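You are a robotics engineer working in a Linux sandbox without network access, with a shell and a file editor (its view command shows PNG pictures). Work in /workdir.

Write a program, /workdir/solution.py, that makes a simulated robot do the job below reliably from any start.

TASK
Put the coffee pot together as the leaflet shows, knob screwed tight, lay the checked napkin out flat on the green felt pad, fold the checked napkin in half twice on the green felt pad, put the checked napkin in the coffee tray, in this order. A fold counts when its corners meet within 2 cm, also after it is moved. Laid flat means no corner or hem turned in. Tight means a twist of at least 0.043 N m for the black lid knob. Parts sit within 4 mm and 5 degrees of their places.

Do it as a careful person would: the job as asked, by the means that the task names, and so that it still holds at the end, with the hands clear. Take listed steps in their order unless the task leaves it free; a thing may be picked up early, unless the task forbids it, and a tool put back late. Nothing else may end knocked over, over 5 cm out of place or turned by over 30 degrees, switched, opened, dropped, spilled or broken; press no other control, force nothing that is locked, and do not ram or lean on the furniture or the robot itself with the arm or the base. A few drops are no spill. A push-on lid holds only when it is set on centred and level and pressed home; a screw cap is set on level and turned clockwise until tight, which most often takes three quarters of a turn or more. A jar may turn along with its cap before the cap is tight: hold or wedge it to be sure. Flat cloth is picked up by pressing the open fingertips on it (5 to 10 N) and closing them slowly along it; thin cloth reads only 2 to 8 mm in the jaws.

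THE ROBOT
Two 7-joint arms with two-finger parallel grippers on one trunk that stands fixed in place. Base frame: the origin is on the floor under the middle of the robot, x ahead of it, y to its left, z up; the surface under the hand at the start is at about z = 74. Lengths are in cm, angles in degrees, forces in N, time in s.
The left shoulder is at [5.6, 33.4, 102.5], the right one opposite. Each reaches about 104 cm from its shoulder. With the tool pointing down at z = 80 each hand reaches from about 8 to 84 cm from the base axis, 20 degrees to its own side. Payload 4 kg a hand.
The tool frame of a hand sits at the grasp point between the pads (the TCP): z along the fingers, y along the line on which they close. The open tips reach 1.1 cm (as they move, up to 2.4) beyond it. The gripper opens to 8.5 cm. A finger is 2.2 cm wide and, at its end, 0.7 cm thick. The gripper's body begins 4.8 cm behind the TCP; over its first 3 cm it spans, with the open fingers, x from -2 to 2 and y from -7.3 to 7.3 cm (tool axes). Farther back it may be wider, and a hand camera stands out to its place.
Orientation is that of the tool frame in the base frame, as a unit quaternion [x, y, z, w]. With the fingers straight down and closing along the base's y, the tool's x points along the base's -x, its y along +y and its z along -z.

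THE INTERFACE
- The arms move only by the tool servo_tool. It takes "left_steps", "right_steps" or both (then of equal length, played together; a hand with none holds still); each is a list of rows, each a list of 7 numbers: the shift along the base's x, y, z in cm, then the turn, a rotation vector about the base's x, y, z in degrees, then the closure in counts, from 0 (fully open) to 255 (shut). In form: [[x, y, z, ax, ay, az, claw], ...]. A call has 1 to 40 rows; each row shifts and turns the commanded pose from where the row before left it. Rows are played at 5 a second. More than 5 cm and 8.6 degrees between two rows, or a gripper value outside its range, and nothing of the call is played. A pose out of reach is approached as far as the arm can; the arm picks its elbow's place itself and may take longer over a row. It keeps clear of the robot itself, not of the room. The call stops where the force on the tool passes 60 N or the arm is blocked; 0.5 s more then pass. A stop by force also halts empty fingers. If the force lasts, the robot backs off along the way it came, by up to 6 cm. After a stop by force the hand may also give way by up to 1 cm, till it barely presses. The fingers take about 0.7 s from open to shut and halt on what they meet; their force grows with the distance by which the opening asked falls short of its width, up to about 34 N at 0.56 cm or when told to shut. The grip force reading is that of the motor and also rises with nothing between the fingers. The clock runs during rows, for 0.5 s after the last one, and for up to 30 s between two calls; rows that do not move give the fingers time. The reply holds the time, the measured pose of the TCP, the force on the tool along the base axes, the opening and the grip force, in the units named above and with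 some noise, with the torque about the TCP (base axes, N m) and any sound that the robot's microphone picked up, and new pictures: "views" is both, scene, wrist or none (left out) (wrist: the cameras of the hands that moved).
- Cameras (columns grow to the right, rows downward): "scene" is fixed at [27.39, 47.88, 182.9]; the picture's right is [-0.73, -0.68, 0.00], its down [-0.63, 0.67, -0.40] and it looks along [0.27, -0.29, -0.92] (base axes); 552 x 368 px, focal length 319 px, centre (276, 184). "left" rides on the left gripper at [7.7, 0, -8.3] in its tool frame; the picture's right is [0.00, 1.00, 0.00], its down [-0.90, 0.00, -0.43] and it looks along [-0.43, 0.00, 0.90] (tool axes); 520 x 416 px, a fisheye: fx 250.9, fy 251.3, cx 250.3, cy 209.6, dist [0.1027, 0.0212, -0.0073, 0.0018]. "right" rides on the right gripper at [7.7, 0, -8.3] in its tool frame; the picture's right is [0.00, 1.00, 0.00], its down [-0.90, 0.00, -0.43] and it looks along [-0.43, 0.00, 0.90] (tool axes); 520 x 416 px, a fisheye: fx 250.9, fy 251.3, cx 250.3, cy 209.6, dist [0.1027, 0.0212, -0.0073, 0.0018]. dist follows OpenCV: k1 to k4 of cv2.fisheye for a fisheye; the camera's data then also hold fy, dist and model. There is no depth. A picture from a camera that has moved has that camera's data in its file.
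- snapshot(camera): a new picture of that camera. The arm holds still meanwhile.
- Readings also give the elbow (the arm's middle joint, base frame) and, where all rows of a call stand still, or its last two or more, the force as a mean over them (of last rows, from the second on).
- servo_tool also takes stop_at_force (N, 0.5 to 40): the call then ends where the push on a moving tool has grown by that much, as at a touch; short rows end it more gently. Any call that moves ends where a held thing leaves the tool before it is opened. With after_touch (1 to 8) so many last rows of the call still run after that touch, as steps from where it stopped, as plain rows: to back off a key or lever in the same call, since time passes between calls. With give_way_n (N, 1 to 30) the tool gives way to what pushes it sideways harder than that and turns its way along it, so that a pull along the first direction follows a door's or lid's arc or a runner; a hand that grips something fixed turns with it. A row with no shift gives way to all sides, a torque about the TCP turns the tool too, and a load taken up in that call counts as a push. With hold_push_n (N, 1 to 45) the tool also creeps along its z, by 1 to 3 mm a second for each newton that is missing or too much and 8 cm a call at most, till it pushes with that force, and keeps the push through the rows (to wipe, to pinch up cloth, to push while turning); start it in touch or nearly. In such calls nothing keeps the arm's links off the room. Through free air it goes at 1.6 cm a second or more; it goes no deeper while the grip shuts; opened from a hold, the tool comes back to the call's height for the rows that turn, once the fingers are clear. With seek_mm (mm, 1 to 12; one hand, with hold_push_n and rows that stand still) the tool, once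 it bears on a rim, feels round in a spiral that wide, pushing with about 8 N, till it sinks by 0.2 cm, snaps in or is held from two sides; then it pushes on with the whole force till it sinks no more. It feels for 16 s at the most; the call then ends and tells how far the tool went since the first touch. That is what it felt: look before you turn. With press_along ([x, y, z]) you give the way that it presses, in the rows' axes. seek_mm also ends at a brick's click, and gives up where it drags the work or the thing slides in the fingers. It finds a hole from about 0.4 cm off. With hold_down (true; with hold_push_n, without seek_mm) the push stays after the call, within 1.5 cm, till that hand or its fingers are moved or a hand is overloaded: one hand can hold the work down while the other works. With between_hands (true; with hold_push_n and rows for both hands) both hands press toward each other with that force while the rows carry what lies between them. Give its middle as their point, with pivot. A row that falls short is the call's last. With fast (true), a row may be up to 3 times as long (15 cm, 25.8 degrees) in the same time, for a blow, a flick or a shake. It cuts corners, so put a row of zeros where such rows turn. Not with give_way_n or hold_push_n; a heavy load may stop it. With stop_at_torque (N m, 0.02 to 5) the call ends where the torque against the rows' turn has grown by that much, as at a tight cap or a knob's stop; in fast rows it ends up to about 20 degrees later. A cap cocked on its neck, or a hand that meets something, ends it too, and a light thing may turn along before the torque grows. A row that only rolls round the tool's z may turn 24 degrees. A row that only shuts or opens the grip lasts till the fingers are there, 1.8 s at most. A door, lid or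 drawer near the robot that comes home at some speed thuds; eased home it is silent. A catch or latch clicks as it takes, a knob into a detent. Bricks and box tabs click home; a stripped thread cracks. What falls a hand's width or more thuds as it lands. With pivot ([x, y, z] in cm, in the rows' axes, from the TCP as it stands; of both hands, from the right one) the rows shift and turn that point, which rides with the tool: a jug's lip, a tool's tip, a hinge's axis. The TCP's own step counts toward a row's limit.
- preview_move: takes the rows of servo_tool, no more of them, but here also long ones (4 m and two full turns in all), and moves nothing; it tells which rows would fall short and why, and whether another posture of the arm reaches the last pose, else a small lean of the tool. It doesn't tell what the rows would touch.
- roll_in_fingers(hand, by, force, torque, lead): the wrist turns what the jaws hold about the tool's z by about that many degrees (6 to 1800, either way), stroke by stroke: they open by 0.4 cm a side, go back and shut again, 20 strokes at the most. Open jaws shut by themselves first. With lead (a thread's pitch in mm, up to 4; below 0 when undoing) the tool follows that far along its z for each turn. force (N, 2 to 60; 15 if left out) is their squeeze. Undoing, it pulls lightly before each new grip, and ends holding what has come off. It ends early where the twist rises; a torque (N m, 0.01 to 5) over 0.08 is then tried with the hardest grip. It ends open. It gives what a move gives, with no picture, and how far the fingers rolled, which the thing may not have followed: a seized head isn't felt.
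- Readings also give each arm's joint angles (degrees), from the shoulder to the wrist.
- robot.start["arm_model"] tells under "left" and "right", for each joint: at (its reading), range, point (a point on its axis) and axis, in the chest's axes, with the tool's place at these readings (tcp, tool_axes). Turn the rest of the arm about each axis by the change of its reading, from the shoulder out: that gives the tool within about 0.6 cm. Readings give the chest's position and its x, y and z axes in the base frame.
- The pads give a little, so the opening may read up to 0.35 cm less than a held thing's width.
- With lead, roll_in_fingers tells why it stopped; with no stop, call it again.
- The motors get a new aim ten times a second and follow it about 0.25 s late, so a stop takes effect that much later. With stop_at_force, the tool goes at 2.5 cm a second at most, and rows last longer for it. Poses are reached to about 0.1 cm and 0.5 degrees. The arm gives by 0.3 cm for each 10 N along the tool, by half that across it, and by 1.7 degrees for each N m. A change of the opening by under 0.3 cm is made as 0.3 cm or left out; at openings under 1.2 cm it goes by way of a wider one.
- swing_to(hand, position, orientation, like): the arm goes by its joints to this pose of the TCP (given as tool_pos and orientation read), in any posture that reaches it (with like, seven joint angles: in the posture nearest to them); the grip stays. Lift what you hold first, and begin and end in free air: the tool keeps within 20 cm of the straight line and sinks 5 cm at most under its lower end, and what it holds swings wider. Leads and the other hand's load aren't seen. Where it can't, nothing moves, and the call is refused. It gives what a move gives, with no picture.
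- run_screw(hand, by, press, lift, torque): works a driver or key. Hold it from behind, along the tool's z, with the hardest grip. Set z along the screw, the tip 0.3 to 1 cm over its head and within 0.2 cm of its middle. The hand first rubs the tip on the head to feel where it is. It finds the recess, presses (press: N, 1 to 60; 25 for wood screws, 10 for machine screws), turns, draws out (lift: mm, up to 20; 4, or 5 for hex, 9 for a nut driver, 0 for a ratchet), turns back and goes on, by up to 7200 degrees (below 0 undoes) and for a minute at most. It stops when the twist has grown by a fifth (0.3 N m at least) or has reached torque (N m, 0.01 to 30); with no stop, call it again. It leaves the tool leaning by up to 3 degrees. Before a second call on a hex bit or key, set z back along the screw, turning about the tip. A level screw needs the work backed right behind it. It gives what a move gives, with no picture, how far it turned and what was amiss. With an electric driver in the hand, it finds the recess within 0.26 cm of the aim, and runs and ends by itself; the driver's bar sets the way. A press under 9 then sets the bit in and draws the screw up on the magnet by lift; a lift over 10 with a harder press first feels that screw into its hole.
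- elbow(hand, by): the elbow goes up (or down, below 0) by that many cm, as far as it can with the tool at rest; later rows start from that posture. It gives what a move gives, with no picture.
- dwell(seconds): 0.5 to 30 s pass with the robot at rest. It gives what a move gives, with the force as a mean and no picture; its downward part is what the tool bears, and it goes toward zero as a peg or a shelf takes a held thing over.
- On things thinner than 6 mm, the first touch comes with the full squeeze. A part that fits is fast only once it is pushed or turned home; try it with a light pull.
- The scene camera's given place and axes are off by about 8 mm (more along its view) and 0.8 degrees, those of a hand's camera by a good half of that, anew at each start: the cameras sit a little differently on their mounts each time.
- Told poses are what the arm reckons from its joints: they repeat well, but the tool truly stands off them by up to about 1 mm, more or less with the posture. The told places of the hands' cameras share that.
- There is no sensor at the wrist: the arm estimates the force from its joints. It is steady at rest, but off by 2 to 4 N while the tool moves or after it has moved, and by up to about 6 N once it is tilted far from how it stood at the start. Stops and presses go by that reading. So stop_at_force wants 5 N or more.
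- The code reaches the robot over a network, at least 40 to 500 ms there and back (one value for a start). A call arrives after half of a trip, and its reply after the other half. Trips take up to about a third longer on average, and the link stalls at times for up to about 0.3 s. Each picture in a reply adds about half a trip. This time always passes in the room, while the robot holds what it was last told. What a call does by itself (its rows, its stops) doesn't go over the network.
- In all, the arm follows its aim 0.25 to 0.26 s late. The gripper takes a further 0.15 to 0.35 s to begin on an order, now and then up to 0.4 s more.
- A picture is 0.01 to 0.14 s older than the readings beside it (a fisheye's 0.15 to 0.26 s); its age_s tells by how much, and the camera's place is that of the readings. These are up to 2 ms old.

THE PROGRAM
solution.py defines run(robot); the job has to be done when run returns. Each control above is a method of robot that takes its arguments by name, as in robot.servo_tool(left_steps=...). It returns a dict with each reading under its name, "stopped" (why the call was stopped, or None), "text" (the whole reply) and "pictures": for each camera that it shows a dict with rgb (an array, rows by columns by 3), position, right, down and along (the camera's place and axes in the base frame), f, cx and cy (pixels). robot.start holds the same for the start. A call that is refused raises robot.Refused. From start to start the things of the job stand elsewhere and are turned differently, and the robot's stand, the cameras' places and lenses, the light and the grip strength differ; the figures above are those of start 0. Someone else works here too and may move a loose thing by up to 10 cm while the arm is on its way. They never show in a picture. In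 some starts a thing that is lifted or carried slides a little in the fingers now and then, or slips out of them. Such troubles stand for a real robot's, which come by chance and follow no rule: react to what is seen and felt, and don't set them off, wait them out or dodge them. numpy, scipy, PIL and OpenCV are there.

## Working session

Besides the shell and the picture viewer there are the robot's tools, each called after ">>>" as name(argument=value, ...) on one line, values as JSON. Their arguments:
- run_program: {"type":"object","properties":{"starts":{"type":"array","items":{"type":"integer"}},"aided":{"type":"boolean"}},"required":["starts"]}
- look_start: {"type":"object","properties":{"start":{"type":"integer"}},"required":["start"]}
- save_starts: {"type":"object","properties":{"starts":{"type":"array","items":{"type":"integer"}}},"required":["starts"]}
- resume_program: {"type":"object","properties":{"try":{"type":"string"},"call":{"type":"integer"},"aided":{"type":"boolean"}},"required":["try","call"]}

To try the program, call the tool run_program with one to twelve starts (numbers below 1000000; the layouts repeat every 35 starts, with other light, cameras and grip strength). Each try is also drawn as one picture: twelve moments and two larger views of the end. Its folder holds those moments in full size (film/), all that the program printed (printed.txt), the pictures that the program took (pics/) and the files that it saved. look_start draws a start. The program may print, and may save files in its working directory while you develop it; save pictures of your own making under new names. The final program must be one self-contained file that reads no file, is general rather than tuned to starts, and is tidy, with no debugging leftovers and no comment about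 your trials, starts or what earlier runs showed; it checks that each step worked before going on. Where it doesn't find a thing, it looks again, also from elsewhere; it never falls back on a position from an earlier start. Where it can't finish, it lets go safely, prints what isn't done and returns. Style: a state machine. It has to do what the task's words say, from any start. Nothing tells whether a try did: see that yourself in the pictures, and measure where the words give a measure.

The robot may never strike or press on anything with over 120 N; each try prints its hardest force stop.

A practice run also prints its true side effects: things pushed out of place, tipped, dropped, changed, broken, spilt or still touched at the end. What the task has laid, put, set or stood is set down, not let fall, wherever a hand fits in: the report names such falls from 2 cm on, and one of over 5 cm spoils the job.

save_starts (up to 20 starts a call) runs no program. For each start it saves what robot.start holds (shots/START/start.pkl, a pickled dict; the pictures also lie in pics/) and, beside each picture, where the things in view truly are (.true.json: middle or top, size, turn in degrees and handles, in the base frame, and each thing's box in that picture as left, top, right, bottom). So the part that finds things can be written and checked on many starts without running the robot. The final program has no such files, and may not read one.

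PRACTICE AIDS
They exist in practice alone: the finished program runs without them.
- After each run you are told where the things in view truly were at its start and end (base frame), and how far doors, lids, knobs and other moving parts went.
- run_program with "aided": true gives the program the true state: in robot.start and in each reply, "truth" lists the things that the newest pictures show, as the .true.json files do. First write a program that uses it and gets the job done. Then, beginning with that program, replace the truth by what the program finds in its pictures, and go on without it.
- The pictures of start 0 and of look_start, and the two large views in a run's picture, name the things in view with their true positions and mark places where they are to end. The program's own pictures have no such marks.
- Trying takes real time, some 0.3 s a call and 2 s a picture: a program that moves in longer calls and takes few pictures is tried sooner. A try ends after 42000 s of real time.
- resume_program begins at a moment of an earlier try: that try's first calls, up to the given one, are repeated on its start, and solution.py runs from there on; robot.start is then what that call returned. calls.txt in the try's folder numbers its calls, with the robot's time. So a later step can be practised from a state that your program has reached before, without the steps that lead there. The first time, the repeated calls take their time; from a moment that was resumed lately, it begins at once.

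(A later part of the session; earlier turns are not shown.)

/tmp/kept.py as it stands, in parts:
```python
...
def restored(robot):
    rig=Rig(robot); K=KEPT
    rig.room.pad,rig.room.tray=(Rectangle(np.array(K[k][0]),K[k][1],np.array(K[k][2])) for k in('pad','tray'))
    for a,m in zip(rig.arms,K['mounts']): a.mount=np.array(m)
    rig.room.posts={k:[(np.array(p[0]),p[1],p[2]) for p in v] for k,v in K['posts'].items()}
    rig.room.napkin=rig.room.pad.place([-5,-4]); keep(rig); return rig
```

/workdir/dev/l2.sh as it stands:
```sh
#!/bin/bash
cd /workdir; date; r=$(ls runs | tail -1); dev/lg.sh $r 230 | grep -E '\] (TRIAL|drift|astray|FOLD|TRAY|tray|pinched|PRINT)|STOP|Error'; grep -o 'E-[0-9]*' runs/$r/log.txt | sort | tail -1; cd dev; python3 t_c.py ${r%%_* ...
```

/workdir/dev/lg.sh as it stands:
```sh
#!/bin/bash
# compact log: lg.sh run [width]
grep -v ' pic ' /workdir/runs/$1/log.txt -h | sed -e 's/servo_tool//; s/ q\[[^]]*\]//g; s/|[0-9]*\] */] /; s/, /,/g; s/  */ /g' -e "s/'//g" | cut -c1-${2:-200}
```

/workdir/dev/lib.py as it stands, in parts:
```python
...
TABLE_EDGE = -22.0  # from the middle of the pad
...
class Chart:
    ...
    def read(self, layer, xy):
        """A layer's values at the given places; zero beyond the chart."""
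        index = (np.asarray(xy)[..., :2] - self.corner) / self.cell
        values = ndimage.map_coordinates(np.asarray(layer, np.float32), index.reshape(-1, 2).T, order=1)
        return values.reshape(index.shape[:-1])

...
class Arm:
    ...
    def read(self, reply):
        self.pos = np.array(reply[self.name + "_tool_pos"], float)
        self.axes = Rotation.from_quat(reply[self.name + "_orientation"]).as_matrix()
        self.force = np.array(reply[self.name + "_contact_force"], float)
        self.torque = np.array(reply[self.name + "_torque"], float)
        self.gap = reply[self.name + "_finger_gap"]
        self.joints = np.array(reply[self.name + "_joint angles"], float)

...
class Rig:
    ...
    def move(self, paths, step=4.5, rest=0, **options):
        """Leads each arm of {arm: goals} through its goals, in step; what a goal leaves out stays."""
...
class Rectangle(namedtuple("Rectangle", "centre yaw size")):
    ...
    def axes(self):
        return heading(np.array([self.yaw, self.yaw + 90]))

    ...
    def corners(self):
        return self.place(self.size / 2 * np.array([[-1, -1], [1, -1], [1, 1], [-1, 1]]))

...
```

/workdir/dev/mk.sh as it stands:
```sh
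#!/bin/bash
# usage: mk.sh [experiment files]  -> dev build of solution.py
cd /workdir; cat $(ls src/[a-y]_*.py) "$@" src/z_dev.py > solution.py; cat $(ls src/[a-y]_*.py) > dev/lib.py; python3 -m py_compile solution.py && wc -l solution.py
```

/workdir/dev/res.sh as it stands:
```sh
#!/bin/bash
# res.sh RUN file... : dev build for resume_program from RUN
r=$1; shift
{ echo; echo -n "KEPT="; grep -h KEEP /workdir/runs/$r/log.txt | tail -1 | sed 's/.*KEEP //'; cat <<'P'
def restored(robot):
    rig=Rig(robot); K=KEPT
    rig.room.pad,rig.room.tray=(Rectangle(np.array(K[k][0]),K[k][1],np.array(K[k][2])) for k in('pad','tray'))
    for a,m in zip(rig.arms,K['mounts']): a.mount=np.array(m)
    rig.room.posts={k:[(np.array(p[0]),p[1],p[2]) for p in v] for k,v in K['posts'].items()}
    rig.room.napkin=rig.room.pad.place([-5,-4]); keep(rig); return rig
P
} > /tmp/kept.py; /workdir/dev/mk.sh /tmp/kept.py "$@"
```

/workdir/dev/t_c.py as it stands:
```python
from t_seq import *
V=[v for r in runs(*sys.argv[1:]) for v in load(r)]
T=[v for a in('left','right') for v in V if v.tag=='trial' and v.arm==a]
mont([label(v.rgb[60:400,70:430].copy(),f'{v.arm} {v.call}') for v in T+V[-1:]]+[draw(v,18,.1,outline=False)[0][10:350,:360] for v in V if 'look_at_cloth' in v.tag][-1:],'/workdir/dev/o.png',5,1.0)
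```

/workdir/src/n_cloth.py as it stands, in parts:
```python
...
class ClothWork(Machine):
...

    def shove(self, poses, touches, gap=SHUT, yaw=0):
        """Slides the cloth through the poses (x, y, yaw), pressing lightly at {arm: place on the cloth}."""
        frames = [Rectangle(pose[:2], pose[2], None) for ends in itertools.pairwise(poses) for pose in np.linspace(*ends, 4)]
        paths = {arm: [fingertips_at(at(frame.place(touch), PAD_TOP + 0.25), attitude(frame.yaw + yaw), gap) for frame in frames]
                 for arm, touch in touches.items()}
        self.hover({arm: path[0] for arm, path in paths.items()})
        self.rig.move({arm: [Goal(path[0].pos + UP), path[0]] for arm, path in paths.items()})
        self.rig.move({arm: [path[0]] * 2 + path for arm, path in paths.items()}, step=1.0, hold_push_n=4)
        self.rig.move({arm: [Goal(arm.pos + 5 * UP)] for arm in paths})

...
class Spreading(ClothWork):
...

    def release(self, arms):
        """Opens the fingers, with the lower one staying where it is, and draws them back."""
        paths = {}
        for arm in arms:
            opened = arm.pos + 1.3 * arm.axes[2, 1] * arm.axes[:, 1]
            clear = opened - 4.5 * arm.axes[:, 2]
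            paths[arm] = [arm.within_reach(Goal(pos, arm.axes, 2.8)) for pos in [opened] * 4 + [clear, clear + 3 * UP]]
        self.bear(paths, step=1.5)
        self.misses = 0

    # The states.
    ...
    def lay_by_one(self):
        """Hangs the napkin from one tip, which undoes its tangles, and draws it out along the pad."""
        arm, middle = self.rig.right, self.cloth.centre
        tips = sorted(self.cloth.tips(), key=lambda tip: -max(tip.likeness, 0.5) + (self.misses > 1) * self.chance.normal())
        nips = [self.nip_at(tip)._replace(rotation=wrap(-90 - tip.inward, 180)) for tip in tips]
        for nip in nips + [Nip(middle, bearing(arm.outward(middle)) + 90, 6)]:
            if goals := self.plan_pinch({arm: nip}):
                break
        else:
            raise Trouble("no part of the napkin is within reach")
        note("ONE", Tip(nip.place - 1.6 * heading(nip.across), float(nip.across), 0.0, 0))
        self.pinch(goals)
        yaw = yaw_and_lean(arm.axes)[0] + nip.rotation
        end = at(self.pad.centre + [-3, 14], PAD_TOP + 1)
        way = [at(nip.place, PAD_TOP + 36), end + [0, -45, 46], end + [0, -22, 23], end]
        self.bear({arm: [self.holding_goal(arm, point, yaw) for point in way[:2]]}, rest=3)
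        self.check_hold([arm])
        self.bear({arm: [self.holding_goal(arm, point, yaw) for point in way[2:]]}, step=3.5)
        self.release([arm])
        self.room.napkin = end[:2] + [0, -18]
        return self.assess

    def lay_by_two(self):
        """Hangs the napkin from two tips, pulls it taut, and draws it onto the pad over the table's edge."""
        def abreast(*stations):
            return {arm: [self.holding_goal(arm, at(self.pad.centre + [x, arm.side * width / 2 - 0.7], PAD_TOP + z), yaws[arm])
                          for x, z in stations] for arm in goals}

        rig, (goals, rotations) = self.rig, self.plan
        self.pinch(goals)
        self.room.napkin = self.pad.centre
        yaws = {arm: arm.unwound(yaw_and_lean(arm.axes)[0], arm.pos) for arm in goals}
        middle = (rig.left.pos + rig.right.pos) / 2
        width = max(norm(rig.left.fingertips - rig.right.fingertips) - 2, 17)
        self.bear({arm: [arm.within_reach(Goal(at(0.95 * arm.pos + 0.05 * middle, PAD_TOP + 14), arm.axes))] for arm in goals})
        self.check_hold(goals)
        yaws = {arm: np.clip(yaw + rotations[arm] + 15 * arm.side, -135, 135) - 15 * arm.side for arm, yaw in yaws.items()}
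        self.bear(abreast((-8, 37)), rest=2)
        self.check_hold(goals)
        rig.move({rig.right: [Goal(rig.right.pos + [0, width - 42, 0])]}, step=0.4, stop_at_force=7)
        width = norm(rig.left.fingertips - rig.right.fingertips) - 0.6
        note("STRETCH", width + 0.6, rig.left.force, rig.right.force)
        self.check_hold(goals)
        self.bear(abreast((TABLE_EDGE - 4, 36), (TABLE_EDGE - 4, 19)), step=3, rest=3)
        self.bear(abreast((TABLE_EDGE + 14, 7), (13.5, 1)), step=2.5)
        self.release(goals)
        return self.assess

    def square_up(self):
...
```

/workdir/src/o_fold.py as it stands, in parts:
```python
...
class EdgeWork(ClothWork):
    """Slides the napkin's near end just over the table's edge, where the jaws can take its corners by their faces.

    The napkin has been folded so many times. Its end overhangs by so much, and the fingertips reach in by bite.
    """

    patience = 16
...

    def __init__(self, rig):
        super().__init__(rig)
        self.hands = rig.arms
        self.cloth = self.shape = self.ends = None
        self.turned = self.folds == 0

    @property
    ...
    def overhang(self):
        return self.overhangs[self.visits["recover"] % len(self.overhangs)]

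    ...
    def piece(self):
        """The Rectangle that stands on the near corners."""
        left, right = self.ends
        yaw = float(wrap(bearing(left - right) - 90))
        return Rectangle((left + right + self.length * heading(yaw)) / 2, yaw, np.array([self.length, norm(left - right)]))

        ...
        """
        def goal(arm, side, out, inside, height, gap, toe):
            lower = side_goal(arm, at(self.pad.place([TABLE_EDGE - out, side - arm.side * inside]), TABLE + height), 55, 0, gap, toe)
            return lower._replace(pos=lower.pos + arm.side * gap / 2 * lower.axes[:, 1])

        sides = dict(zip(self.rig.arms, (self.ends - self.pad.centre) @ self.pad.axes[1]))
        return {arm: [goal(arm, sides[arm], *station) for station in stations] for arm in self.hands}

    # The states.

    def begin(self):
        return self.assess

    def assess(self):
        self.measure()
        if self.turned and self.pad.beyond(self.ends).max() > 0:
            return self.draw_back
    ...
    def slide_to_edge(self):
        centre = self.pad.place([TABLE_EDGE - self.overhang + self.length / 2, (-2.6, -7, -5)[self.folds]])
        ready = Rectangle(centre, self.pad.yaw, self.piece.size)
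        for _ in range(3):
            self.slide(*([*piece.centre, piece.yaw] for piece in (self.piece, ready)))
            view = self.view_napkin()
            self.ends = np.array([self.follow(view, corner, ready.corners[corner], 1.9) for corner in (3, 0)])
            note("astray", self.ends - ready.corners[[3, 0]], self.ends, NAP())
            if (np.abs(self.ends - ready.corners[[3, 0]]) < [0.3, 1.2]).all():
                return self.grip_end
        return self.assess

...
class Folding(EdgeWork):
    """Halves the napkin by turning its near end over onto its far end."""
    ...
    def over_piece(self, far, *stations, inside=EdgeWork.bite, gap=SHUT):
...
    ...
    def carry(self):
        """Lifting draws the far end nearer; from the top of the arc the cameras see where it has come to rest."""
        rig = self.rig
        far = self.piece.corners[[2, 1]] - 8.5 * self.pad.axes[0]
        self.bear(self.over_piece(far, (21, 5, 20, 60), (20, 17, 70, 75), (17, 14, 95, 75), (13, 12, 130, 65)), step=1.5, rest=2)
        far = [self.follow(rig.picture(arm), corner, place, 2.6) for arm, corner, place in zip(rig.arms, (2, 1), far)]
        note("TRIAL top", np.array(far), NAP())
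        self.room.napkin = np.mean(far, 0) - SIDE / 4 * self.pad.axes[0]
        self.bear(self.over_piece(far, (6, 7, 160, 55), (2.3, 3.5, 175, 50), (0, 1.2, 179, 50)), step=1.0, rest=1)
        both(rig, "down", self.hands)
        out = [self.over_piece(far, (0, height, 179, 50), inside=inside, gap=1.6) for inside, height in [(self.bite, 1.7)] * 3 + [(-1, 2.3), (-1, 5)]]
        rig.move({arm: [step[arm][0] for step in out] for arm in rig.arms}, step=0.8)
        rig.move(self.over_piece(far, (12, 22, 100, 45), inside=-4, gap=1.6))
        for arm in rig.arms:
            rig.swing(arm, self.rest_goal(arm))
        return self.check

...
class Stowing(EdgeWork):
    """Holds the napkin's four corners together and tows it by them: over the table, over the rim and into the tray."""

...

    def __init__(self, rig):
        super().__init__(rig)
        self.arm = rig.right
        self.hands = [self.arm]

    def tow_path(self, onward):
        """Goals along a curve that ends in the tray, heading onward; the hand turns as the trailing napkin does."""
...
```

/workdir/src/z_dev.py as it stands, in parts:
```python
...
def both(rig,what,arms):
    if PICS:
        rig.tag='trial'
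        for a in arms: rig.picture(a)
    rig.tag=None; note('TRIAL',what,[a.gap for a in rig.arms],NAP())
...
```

View /workdir/dev/o.png

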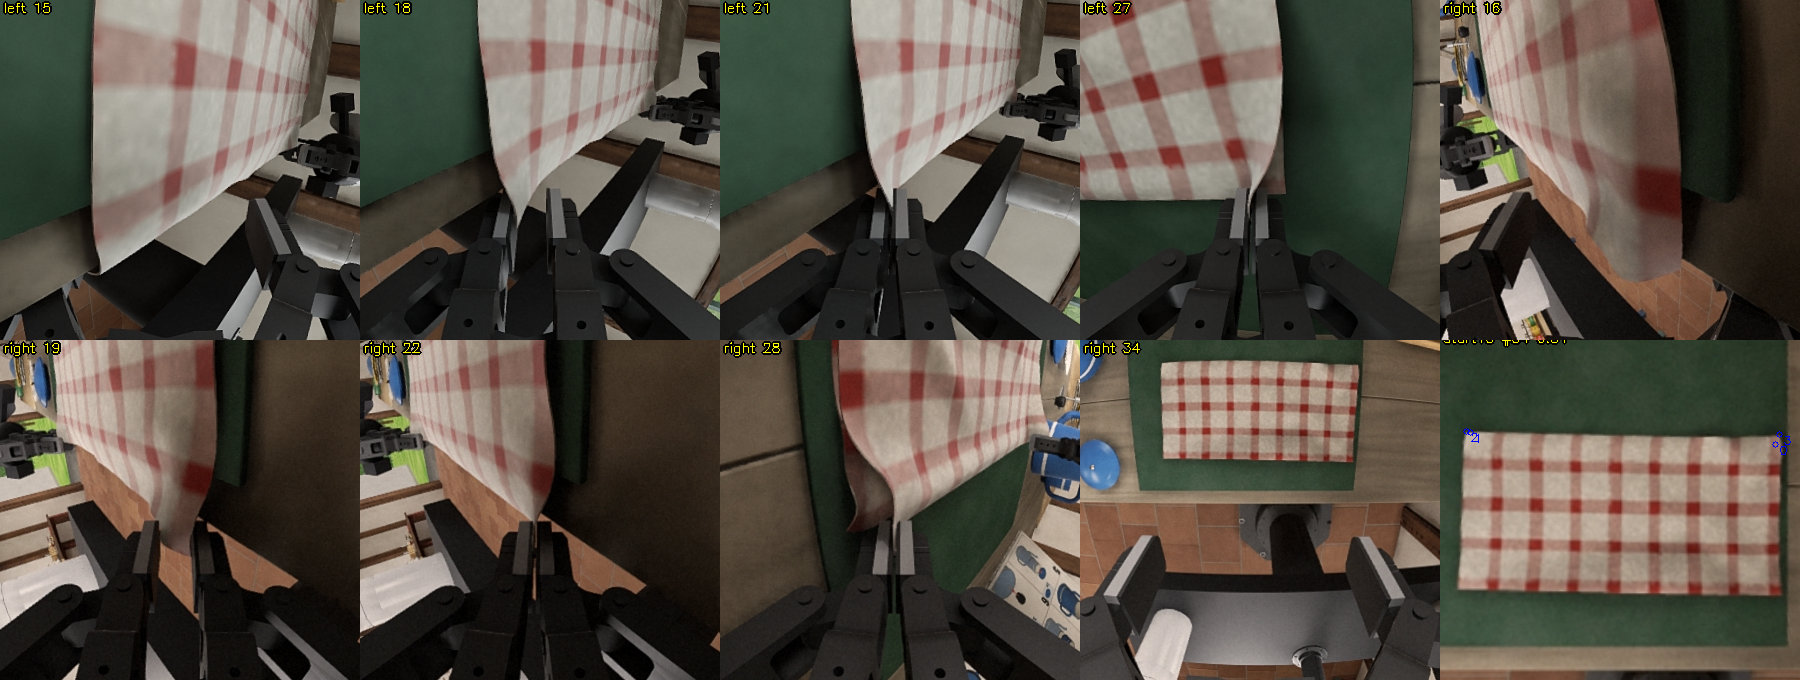

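```bash
cd /workdir; cat > dev/e1.py <<'E'
import sys; sys.path.insert(0,'/workdir/dev'); from ed import *
sub('o_fold.py','(21, 5, 20, 60), (20, 17, 70, 75)','(22, 5, 20, 60), (21.5, 17, 70, 75)',
'far = self.piece.corners[[2, 1]] - 8.5 * self.pad.axes[0]','far = self.ends + (self.overhang - TABLE_EDGE - 1.5) * self.pad.axes[0]',
'folds, overhangs, bite = 0, (1.1, 1.5, 0.8), 2.3','folds, bite = 0, 2.3','folds, overhangs, bite = 2, (2.2, 1.8, 2.6), 2.8','folds, bite = 2, 2.8',
'''        return self.overhangs[self.visits["recover"] % len(self.overhangs)]''','''        """More layers need more of it, and droop less. After a miss it is varied."""
        return (1.1, 1.7, 2.2)[self.folds] + (0, 0.35, -0.35)[self.visits["recover"] % 3]''')
E
python3 dev/e1.py;  cat > dev/x1.py <<'E'

def run(robot):
    rig=restored(robot); EdgeWork.patience=5
    for F in (lambda:Folding(rig,0),lambda:Folding(rig,1),lambda:Stowing(rig))[FROM:TO]:
        F=F(); F.recover=lambda:None
        if not(F.run() and F.visits['check']): break
FROM,TO=0,3
E
dev/res.sh 066_start13 dev/x1.py
```

```text
1949 solution.py
```

>>> resume_program(try="066_start13", call=109, aided=true)

```text
start 13: the program ran to its end; ended at 722 s after 143 calls; force stops 0; side effects: none; picture: runs/072_start13/film.png
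truly, at the start (base frame, cm): blue enamel pot middle [63.7, 44.4, 80.0], turned -17.0 degrees; filter chamber middle [73.7, 63.9, 78.0], turned 22.0 degrees; coffee tamper middle [54.6, 68.2, 76.7], turned -154.0 degrees; water sieve middle [44.7, 54.9, 74.9], turned -95.0 degrees; enamel lid middle [43.6, 42.0, 75.5], turned 95.0 degrees; black lid knob middle [55.3, 58.0, 75.1], turned 154.0 degrees; checked napkin middle [51.6, -18.9, 75.7], its own corners [[46.5, -10.7, 74.1], [41.6, -17.0, 75.5], [56.3, -21.3, 74.1], [54.8, -14.6, 74.1]], 24% lying open; green felt pad top [58.0, 15.3, 74.4], turned -90.0 degrees; coffee tray top [74.3, -21.2, 74.5], turned -93.0 degrees
truly, at the end (base frame, cm): blue enamel pot middle [63.7, 44.4, 80.0], turned -17.0 degrees; filter chamber middle [73.7, 63.9, 78.0], turned 22.0 degrees; coffee tamper middle [54.6, 68.2, 76.7], turned -154.0 degrees; water sieve middle [44.7, 54.9, 74.9], turned -95.0 degrees; enamel lid middle [43.6, 42.0, 75.5], turned 95.0 degrees; black lid knob middle [55.3, 58.0, 75.1], turned 154.0 degrees; checked napkin middle [75.2, -21.7, 74.8], its own corners [[81.2, -28.2, 75.9], [83.4, -28.5, 74.6], [83.0, -27.9, 75.4], [81.3, -29.1, 74.6]], 26% lying open; green felt pad top [58.0, 15.3, 74.4], turned -90.0 degrees; coffee tray top [74.3, -21.2, 74.5], turned -93.0 degrees; coffee tray middle [74.3, -21.2, 75.5], turned -93.0 degrees
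```

```bash
cd /workdir; dev/l2.sh | grep -vE 'TRIAL (in|up)' | cut -c1-190 | tail -n +5
```

```text
[372] astray [[0. 0. ] [0.1 0.1]] [[34.88 28.37] [34.9 -3.09]] [[65.9 -2.5 74.5] [66.2 28.4 74.5] [35.4 28.1 73.3] [35.3 -2.1 73.7]]
[397] TRIAL shut [0.16,0.11] [[65.9 -2.5 74.5] [66.2 28.4 74.5] [34.8 27.7 75.5] [35.1 -2.7 75.3]]
[406] drift [-15.69 -1. ] 0.94
[406] drift [-15.57 -0.29] 0.92
[406] TRIAL top [[56.78 27.82] [56.8 -2.45]] [[56. -2.8 74.5] [56.7 27.7 74.5] [43.2 28. 86.8] [43.1 -3. 87. ]]
[414] TRIAL down [0.16,0.11] [[56. -2.8 74.5] [57.2 27.8 74.5] [56.3 27. 77.7] [56.3 -2.5 77. ]]
[434] FOLD1 gaps [1.37 2.34] hems [15.48 31.57 15.75 32.51] miss [0.39 0.42 0.49 0.37] 0.48 [[56. -2.7 74.5] [57.2 27.8 74.5] [56.7 28.8 75.3] [57.6 -1.6 75.8]]
[437] FOLD1 gaps [1.37 2.34] hems [15.49 31.62 15.81 32.68] miss [0.47 0.31 0.48 0.42] 0.52 [[56. -2.7 74.5] [57.2 27.8 74.5] [56.7 28.8 75.3] [57.6 -1.6 75.8]]
[458] FOLD1 gaps [1.3 2.28] hems [31.04 15.56 32.02 15.62] miss [0.38 0.29 0.43 0.14] 0.43 [[41.8 6.2 74.5] [72. 5.9 74.5] [72.9 6.4 75.3] [42.9 4.6 75.7]]
[474] drift [-6.64 -4.91] 0.81
[474] drift [-7.47 -4.97] 0.86
[474] astray [[-0.2 -0.7] [ 0.4 -0.7]] [[34.05 15.39] [34.61 -0.41]] [[34.5 2.2 72.9] [64.4 -0.8 74.5] [65.3 -0.3 75.4] [34.7 0.6 75.1]]
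[489] drift [-6.64 -4.81] 0.82
[489] drift [-7.47 -4.87] 0.87
[489] astray [[-0.2 -0.6] [ 0.4 -0.6]] [[34.05 15.49] [34.61 -0.31]] [[34.5 2.2 72.9] [64.4 -0.9 74.5] [65.2 -0.4 75.4] [34.7 0.6 75.1]]
[502] drift [-6.64 -4.81] 0.79
[502] drift [-7.47 -4.87] 0.85
[502] astray [[-0.2 -0.6] [ 0.4 -0.6]] [[34.05 15.49] [34.61 -0.31]] [[34.4 2.3 72.9] [64.2 -1.2 74.5] [65.1 -0.7 75.4] [34.6 0.7 75.1]]
[521] FOLD1 gaps [1.33 2.27] hems [31.38 15.73 32.01 15.58] miss [0.34 0.37 0.32 0.19] 0.37 [[40.6 2.5 74.5] [70.9 -1.2 74.5] [71.8 -0.8 75.4] [41.5 0.8 75.7]]
[536] drift [-6.43 -0.07] 0.95
[536] drift [-6.23 -0.18] 0.96
[536] astray [[0.6 0.4] [0.2 0.3]] [[34.85 16.48] [34.41 0.61]] [[34.8 2. 73.4] [64.7 -0.6 74.5] [65.6 -0.1 75.4] [35.3 0.3 75.1]]
[550] drift [-6.83 0.03] 0.94
[550] drift [-6.53 -0.08] 0.95
[550] astray [[ 0.2 0.5] [-0.1 0.4]] [[34.45 16.58] [34.11 0.71]] [[34.8 1.9 73.1] [64.6 -0.5 74.5] [65.4 0. 75.4] [35.1 0.3 75. ]]
[577] TRIAL shut [0.19,0.19] [[34.3 2.2 74.6] [64.2 0.3 74.5] [65. 0.8 75.4] [35.1 0.6 75.8]]
[586] drift [-17.45 0.81] 0.92
[586] drift [-17.2 1.1] 0.86
[586] TRIAL top [[55.65 15.32] [54.61 -0.25]] [[42. 2.7 87.1] [54. -0.3 74.5] [54.5 0.2 75.5] [41.2 0.5 87. ]]
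[592] TRIAL down [0.19,0.19] [[53.8 1.4 76.2] [54. -0.3 74.5] [54.6 0.2 75.3] [52.5 -0.1 77.4]]
[613] FOLD2 gaps 2.22 hems [15.66 16.58 15.82 15.82] miss [0.12 1.39 0.22 0.27] 0.68 [[53.4 0.3 75.4] [54. -0.3 74.5] [54.6 0.1 75.1] [52.9 -1.2 74.5]]
[617] tray Rectangle(centre=array([ 74.1214974,-21.1932518]),yaw=86,size=array([22.5,21. ])) 1.71
[622] FOLD2 gaps 2.22 hems [15.65 16.63 15.98 15.88] miss [0.04 1.32 0.22 0.53] 0.19 [[53.4 0.3 75.4] [54. -0.3 74.5] [54.6 0.1 75.1] [52.9 -1.2 74.5]]
[645] FOLD2 gaps 2.15 hems [16.7 15.69 15.91 16.04] miss [1.58 0.21 0.38 0.52] 0.41 [[49.6 6.8 75.3] [49.1 6. 74.5] [49.5 5.5 75.1] [48.2 7.1 74.5]]
[659] drift [-14.77 -2.38] 0.95
[659] drift [-14.48 -2.51] 0.93
[659] astray [[ 0.5 0.6] [-0.2 0.5]] [[34.26 18.82] [33.52 2.67]] [[35.2 4. 74.9] [35. 3.1 73.6] [35.2 2.6 74.6] [34.1 4.2 73.6]]
[671] drift [-15.07 -2.58] 0.90
[671] drift [-14.48 -2.61] 0.88
[671] astray [[ 0.2 0.4] [-0.2 0.4]] [[33.96 18.62] [33.52 2.57]] [[35.2 3.7 74.8] [35. 2.8 73.6] [35.3 2.3 74.6] [34.1 3.9 73.6]]
[693] TRIAL shut [1.59,0.32] [[35.1 4. 75.5] [35.2 3.4 75.8] [35.3 3. 76.3] [33.9 4.2 75.4]]
[708] TRIAL towed [1.59,0.27] [[ 77.8 -26.3 81.5] [ 77.8 -25.7 82.3] [ 77.6 -25.2 82.7] [ 77.8 -27.3 81.7]]
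[721] tray Rectangle(centre=array([ 74.1214974,-21.1932518]),yaw=86,size=array([22.5,21. ])) 1.01
[721] TRAY 2.57 [[ 81.2 -28.2 75.9] [ 83.4 -28.5 74.6] [ 83. -27.9 75.4] [ 81.3 -29.1 74.6]] 304.81 -1.20 [0.01 0.62] Rectangle(centre=array([ 74.12007141,-21.21927452]),yaw=-4.1222915649414
E-9
```

```bash
cd /workdir; cat > dev/e1.py <<'E'
import sys; sys.path.insert(0,'/workdir/dev'); from ed import *
s=open('/workdir/src/n_cloth.py').read()
a=s.index('    def release(self, arms):'); b=s.index('    # The states.',a)
rel=s[a:b].replace('        self.misses = 0\n','').replace('step=1.5','step=1.0')
s=s[:a]+s[b:]
s=s.replace('    def shove(',rel+'    def shove(')
s=s.replace('        self.release([arm])\n','        self.release([arm])\n        self.misses = 0\n').replace('        self.release(goals)\n','        self.release(goals)\n        self.misses = 0\n')
open('/workdir/src/n_cloth.py','w').write(s)
cut('o_fold.py','        out = [self.over_piece(','        rig.move(self.over_piece(far, (12','        self.release(self.hands)\n        both(rig, "out", self.hands)\n')
sub('o_fold.py','(0, 1.2, 179, 50)','(0, 1.0, 179, 50)','inside=-4, gap=1.6','inside=-4, gap=2.8','< [0.3, 1.2]','< [0.6 if self.folds else 0.3, 1.5]')
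E
python3 dev/e1.py; sed -i 's/FROM,TO=0,3/FROM,TO=0,2/' dev/x1.py; dev/res.sh 066_start13 dev/x1.py
```

```text
1950 solution.py
```

>>> resume_program(try="066_start13", call=109, aided=true)

```text
start 13: the program ran to its end; ended at 540 s after 77 calls; force stops 0; side effects: none; picture: runs/073_start13/film.png
truly, at the start (base frame, cm): blue enamel pot middle [63.7, 44.4, 80.0], turned -17.0 degrees; filter chamber middle [73.7, 63.9, 78.0], turned 22.0 degrees; coffee tamper middle [54.6, 68.2, 76.7], turned -154.0 degrees; water sieve middle [44.7, 54.9, 74.9], turned -95.0 degrees; enamel lid middle [43.6, 42.0, 75.5], turned 95.0 degrees; black lid knob middle [55.3, 58.0, 75.1], turned 154.0 degrees; checked napkin middle [51.6, -18.9, 75.7], its own corners [[46.5, -10.7, 74.1], [41.6, -17.0, 75.5], [56.3, -21.3, 74.1], [54.8, -14.6, 74.1]], 24% lying open; green felt pad top [58.0, 15.3, 74.4], turned -90.0 degrees; coffee tray top [74.3, -21.2, 74.5], turned -93.0 degrees
truly, at the end (base frame, cm): blue enamel pot middle [63.7, 44.4, 80.0], turned -17.0 degrees; filter chamber middle [73.7, 63.9, 78.0], turned 22.0 degrees; coffee tamper middle [54.6, 68.2, 76.7], turned -154.0 degrees; water sieve middle [44.7, 54.9, 74.9], turned -95.0 degrees; enamel lid middle [43.6, 42.0, 75.5], turned 95.0 degrees; black lid knob middle [55.3, 58.0, 75.1], turned 154.0 degrees; checked napkin middle [47.0, 7.9, 74.7], its own corners [[54.9, 2.4, 75.5], [54.4, 0.2, 74.5], [54.7, 0.5, 74.9], [54.5, 1.3, 74.8]], 27% lying open; green felt pad top [58.0, 15.3, 74.4], turned -90.0 degrees; coffee tray top [74.3, -21.2, 74.5], turned -93.0 degrees
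```

```bash
cd /workdir; dev/l2.sh | grep -vE 'TRIAL (in|up)|drift' | cut -c1-190 | tail -n +3
```

```text
[372] astray [[ 0. -0.1] [ 0.2 0.1]] [[34.88 28.26] [35. -3.07]] [[66. -2.5 74.5] [66.3 28.4 74.5] [35.4 28. 73.3] [35.4 -2.2 73.8]]
[397] TRIAL shut [0.16,0.11] [[66. -2.5 74.5] [66.3 28.4 74.5] [34.8 27.4 75.4] [35.3 -2.8 75.3]]
[406] TRIAL top [[56.78 28. ] [57. -2.23]] [[56.2 -2.5 74.5] [56.7 28. 74.5] [43.2 27.9 86.8] [43.1 -3. 86.8]]
[414] TRIAL down [0.16,0.11] [[56.2 -2.5 74.5] [57.2 28. 74.5] [56.3 27. 77.4] [56.3 -2.4 76.9]]
[418] TRIAL out [2.75,2.83] [[56.2 -2.5 74.5] [57.2 28. 74.5] [56.7 28.4 75.6] [57.3 -2. 75.7]]
[435] FOLD1 gaps [1.27 1.7 ] hems [15.67 31.52 15.64 32.08] miss [0.07 0.17 0.52 0.35] 0.33 [[56.2 -2.5 74.5] [57.2 28. 74.5] [56.7 28.4 75.6] [57.3 -2. 75.7]]
[438] FOLD1 gaps [1.27 1.7 ] hems [15.7 31.48 15.7 32.07] miss [0.06 0.2 0.52 0.28] 0.29 [[56.2 -2.5 74.5] [57.2 28. 74.5] [56.7 28.4 75.6] [57.3 -2. 75.7]]
[460] FOLD1 gaps [1.12 1.57] hems [30.88 15.58 31.66 15.78] miss [0.22 0.47 0.26 0.11] 0.43 [[42.3 5.7 74.5] [72.3 6. 74.5] [72.6 6.4 75.5] [42.8 4.7 75.6]]
[476] astray [[-0.3 -0.5] [ 0.4 -0.6]] [[33.95 15.67] [34.61 -0.39]] [[34.6 1.6 73. ] [64.5 -1. 74.5] [64.8 -0.5 75.5] [34.4 0.7 75. ]]
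[502] TRIAL shut [0.19,0.19] [[34. 2. 74.4] [64.5 -1. 74.5] [64.8 -0.5 75.5] [34.1 0.9 75.1]]
[511] TRIAL top [[54.45 16.02] [55.11 0.46]] [[43.1 1.6 86.8] [54.3 0.3 74.5] [54.5 0.8 75.5] [42.7 0.2 86.9]]
[518] TRIAL down [0.19,0.16] [[54.9 2.8 75.5] [54.5 0.3 74.5] [54.8 0.7 75. ] [54.1 1.7 76.3]]
[522] TRIAL out [2.81,2.75] [[54.9 2.4 75.5] [54.4 0.2 74.5] [54.7 0.5 74.9] [54.5 1.3 74.8]]
[540] FOLD2 gaps 2.47 hems [16.08 16.7 15.69 16.02] miss [0.48 0.54 1.05 0.21] 0.35 [[54.9 2.4 75.5] [54.4 0.2 74.5] [54.7 0.5 74.9] [54.5 1.3 74.8]]
E-9
```

```bash
cd /workdir; wc -l src/*.py; cat src/o_fold.py
```

```text
   70 src/a_geom.py
  149 src/b_view.py
  253 src/c_arm.py
   95 src/d_table.py
  130 src/e_parts.py
  143 src/f_cloth.py
  440 src/m_job.py
  286 src/n_cloth.py
  234 src/o_fold.py
   61 src/y_run.py
   74 src/z_dev.py
 1935 total


JAWS_OUT = 1.2  # from the table's edge to the middle of the jaws
CREEP = (0.2, 0.9)  # by which the upper layers of each fold push on as they settle


def side_goal(arm, tips, lean, flip, gap=SHUT, toe=0.0):
    """The goal with the fingertips there, pointing inward from the arm's own side.

    flip rolls the jaws away from the robot, and toe turns the fingers away from it.
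    """
    axes = turn(UP * arm.side * toe) @ attitude(arm.side * flip, (0, -arm.side * lean))
    return Goal(tips - tip_length(gap) * axes[:, 2], axes, gap)


class EdgeWork(ClothWork):
    """Slides the napkin's near end just over the table's edge, where the jaws can take its corners by their faces.

    The napkin has been folded so many times. Its end overhangs by so much, and the fingertips reach in by bite.
    """

    patience = 16
    folds, bite = 0, 2.3

    def __init__(self, rig):
        super().__init__(rig)
        self.hands = rig.arms
        self.cloth = self.shape = self.ends = None
        self.turned = self.folds == 0

    @property
    def length(self):
        return SIDE / 2 if self.folds == 2 else SIDE

    @property
    def overhang(self):
        """More layers need more of it, and droop less. After a miss it is varied."""
        return (1.1, 1.7, 2.2)[self.folds] + (0, 0.35, -0.35)[self.visits["recover"] % 3]

    @property
    def piece(self):
        """The Rectangle that stands on the near corners."""
        left, right = self.ends
        yaw = float(wrap(bearing(left - right) - 90))
        return Rectangle((left + right + self.length * heading(yaw)) / 2, yaw, np.array([self.length, norm(left - right)]))

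    def measure(self):
        self.cloth = self.look_at_cloth()
        self.shape = self.cloth.quadrangle()
        self.ends = self.shape.corners[[3, 0]]

    def check_size(self, folds, lengthwise):
        report("FOLD%d" % folds, self.shape)
        wanted = SIDE / np.array([(1, 1), (1, 2) if lengthwise else (2, 1), (2, 2)][folds])
        if np.abs(self.shape.hems - np.tile(wanted, 2)).max() > 1.5 or self.shape.waviness > 2:
            raise Spoilt("the napkin does not lie as it should after %d folds" % folds)

    def follow(self, view, corner, expected, reach):
        """Where a corner has got to since the piece was measured."""
        was = self.shape.corners[corner]
        place = Rectangle(was, self.shape.yaw, None).place([(8, 4), (-4, 4), (-4, -4), (8, -4)][corner])
        return was + drift(self.cloth.view, view, at(place, PAD_TOP + 0.12 * 2 ** self.folds), expected - was, reach)

    def slide(self, *poses):
        """Moves the piece through the poses: whole by two hands, folded by the spread fingers of one."""
        if self.folds:
            self.shove(poses, {self.rig.right: [0.5, 0]}, 8.4, -90 * (self.folds == 1))
        else:
            self.shove(poses, {arm: [-8, 10 * arm.side] for arm in self.rig.arms})
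        self.room.napkin = np.array(poses[-1][:2])

    def at_edge(self, *stations):
        """Paths that take the lower fingertips through the stations.

        A station is: out from the table's edge, in from the cloth's side, height, gap and toe.
        """
        def goal(arm, side, out, inside, height, gap, toe):
            lower = side_goal(arm, at(self.pad.place([TABLE_EDGE - out, side - arm.side * inside]), TABLE + height), 55, 0, gap, toe)
            return lower._replace(pos=lower.pos + arm.side * gap / 2 * lower.axes[:, 1])

        sides = dict(zip(self.rig.arms, (self.ends - self.pad.centre) @ self.pad.axes[1]))
        return {arm: [goal(arm, sides[arm], *station) for station in stations] for arm in self.hands}

    # The states.

    def begin(self):
        return self.assess

    def assess(self):
        self.measure()
        if self.turned and self.pad.beyond(self.ends).max() > 0:
            return self.draw_back
        self.check_size(self.folds, self.turned)
        return self.slide_to_edge if self.turned else self.quarter_turn

    def draw_back(self):
        self.slide(*([*self.shape.centre + ahead * self.pad.axes[0], self.shape.yaw] for ahead in (0, 7)))
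        return self.assess

    def quarter_turn(self):
        """Turns the piece clockwise, which brings its loose corners to the near right."""
        middle = self.pad.place([-1, -2])
        self.slide([*self.shape.centre, self.shape.yaw + 90], [*middle, 80], [*middle, -2])
        self.turned = True
        return self.assess

    def slide_to_edge(self):
        centre = self.pad.place([TABLE_EDGE - self.overhang + self.length / 2, (-2.6, -7, -5)[self.folds]])
        ready = Rectangle(centre, self.pad.yaw, self.piece.size)
        for _ in range(3):
            self.slide(*([*piece.centre, piece.yaw] for piece in (self.piece, ready)))
            view = self.view_napkin()
            self.ends = np.array([self.follow(view, corner, ready.corners[corner], 1.9) for corner in (3, 0)])
            note("astray", self.ends - ready.corners[[3, 0]], self.ends, NAP())
            if (np.abs(self.ends - ready.corners[[3, 0]]) < [0.6 if self.folds else 0.3, 1.5]).all():
                return self.grip_end
        return self.assess

    def grip_end(self):
        """The lower fingers come up the table's face under the drooping corners, and stroke them outward."""
        rig, droop = self.rig, self.overhang + 0.5
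        for arm, (goal,) in self.at_edge((-2, -8, 21, 7.5, 4)).items():
            rig.swing(arm, goal)
        rig.go(self.at_edge((0, -1.8, 3, 7.5, 4)))
        rig.go(self.at_edge((1.9, -1.8, 1, 7.5, 8), (1.7, -1.8, -droop, 7.5, 10), (JAWS_OUT, 3.6, -2.5 - droop, 7.5, 10)), step=1.2, rest=1)
        both(rig, "in", self.hands)
        rig.go(self.at_edge((JAWS_OUT, self.bite + 0.4, -1.6, 6, 6), (JAWS_OUT, self.bite, 0, 1.5, 2)), step=0.3, rest=2)
        both(rig, "up", self.hands)
        rig.go(self.at_edge((JAWS_OUT, self.bite, 0, SHUT, 2)), rest=4)
        both(rig, "shut", self.hands)
        self.check_hold(self.hands)
        return self.carry


class Folding(EdgeWork):
    """Halves the napkin by turning its near end over onto its far end."""

    def __init__(self, rig, folds):
        self.folds = folds
        super().__init__(rig)

    def over_piece(self, far, *stations, inside=EdgeWork.bite, gap=SHUT):
        """Paths that take the near corners through the stations (back from the far corners, height, flip, most lean).

        Where the two ends differ in width, the loose corners of a folded piece, on the right, are the ones to meet.
        """
        left, right = far
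        half = self.piece.size[1] / 2
        end = Rectangle(right + half * unit(left - right) if self.folds else (left + right) / 2, bearing(left - right) - 90, None)
        spare = dict(zip(self.hands, TABLE_EDGE - JAWS_OUT - (self.ends - self.pad.centre) @ self.pad.axes[0] + CREEP[self.folds]))

        def goal(arm, back, height, flip, most):
            tips = at(end.place([-back - spare[arm], arm.side * (half - inside)]), PAD_TOP + height)
            options = []
            for lean, short in sorted(itertools.product(range(most, -15, -5), range(0, 60, 10)), key=lambda way: way[1] - way[0]):
                wide = side_goal(arm, tips + [0, arm.side * (inside + 0.5), 0], lean, flip - short)
                options.append((min(self.ease(arm, wide), 90 - arm.posture(wide)[6]), lean, flip - short))
                if options[-1][0] > 0.2:
                    break
            return side_goal(arm, tips, *max(options)[1:], gap)

        return {arm: [goal(arm, *station) for station in stations] for arm in self.hands}

    # The states.

    def carry(self):
        """Lifting draws the far end nearer; from the top of the arc the cameras see where it has come to rest."""
        rig = self.rig
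        far = self.ends + (self.overhang - TABLE_EDGE - 1.5) * self.pad.axes[0]
        self.bear(self.over_piece(far, (22, 5, 20, 60), (21.5, 17, 70, 75), (17, 14, 95, 75), (13, 12, 130, 65)), step=1.5, rest=2)
        far = [self.follow(rig.picture(arm), corner, place, 2.6) for arm, corner, place in zip(rig.arms, (2, 1), far)]
        note("TRIAL top", np.array(far), NAP())
        self.room.napkin = np.mean(far, 0) - SIDE / 4 * self.pad.axes[0]
        self.bear(self.over_piece(far, (6, 7, 160, 55), (2.3, 3.5, 175, 50), (0, 1.0, 179, 50)), step=1.0, rest=1)
        both(rig, "down", self.hands)
        self.release(self.hands)
        both(rig, "out", self.hands)
        rig.move(self.over_piece(far, (12, 22, 100, 45), inside=-4, gap=2.8))
        for arm in rig.arms:
            rig.swing(arm, self.rest_goal(arm))
        return self.check

    def check(self):
        self.measure()
        self.check_size(self.folds + 1, False)


class Stowing(EdgeWork):
    """Holds the napkin's four corners together and tows it by them: over the table, over the rim and into the tray."""

    folds, bite = 2, 2.8

    def __init__(self, rig):
        super().__init__(rig)
        self.arm = rig.right
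        self.hands = [self.arm]

    def tow_path(self, onward):
        """Goals along a curve that ends in the tray, heading onward; the hand turns as the trailing napkin does."""
        tray, start, tail = self.room.tray, self.arm.fingertips[:2], self.piece.centre
        controls = np.array([start, start + 14 * heading(-35), tray.centre - 28 * onward, tray.centre + 7 * heading(bearing(onward) - 7)])
        path = []
        for share in np.linspace(0, 1, 21)[1:]:
            place = np.array([1, 3, 3, 1]) * share ** np.arange(4) * (1 - share) ** np.arange(3, -1, -1) @ controls
            tail = place - 10 * unit(place - tail)
            yaw = bearing(place - tail) + 135
            lean = np.interp(norm(place - start), [0, 14], [55, 10]) * heading(yaw + 110)
            height = np.interp(tray.beyond(place), [4, 12], [6.0, 2.5])
            path.append(self.holding_goal(self.arm, at(place, TABLE + height), yaw, lean))
        return path

    # The states.

    def begin(self):
        return self.assess if self.sight_tray(self.room.tray.centre + self.search_shift("begin")) else self.begin

    def carry(self):
        arm, onward = self.arm, heading(wrap(self.room.tray.yaw + 45 + 42, 90) - 42)
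        self.turned = False
        self.bear({arm: self.tow_path(onward)}, step=1.5, rest=2)
        self.check_hold([arm])
        watch(self.rig, "towed")
        self.rig.move({arm: [fingertips_at(at(arm.fingertips, TRAY_FLOOR + 1.2), arm.axes, SHUT)]}, step=0.5, stop_at_force=8)
        sweep = [(0, 0.3)] * 4 + [(1.5, 1), (2.5, 3.5), (0, 9)]
        self.bear({arm: [arm.within_reach(Goal(arm.pos + at(ahead * onward, up), arm.axes, 2.0)) for ahead, up in sweep]}, step=0.8)
        return self.check

    def check(self):
        view = self.view_tray(self.room.tray.centre)
        self.room.tray = tray = find_tray(view, self.room.tray.centre, self.pad, least=0.9) or self.room.tray
        cloth = Cloth(view, tray.centre, self.room)
        c = NAP(); note("TRAY", norm(c[:, None] - c).max(), c, cloth.area, tray.beyond(cloth.outline).max(), (cloth.centre - tray.centre) @ tray.axes.T, Rectangle.around(cloth.outline))
        if tray.beyond(cloth.centre) > -6.5 or not 0.6 < cloth.area / (SIDE / 2) ** 2 < 1.35:
            raise Spoilt("the napkin does not lie folded in the tray")
```

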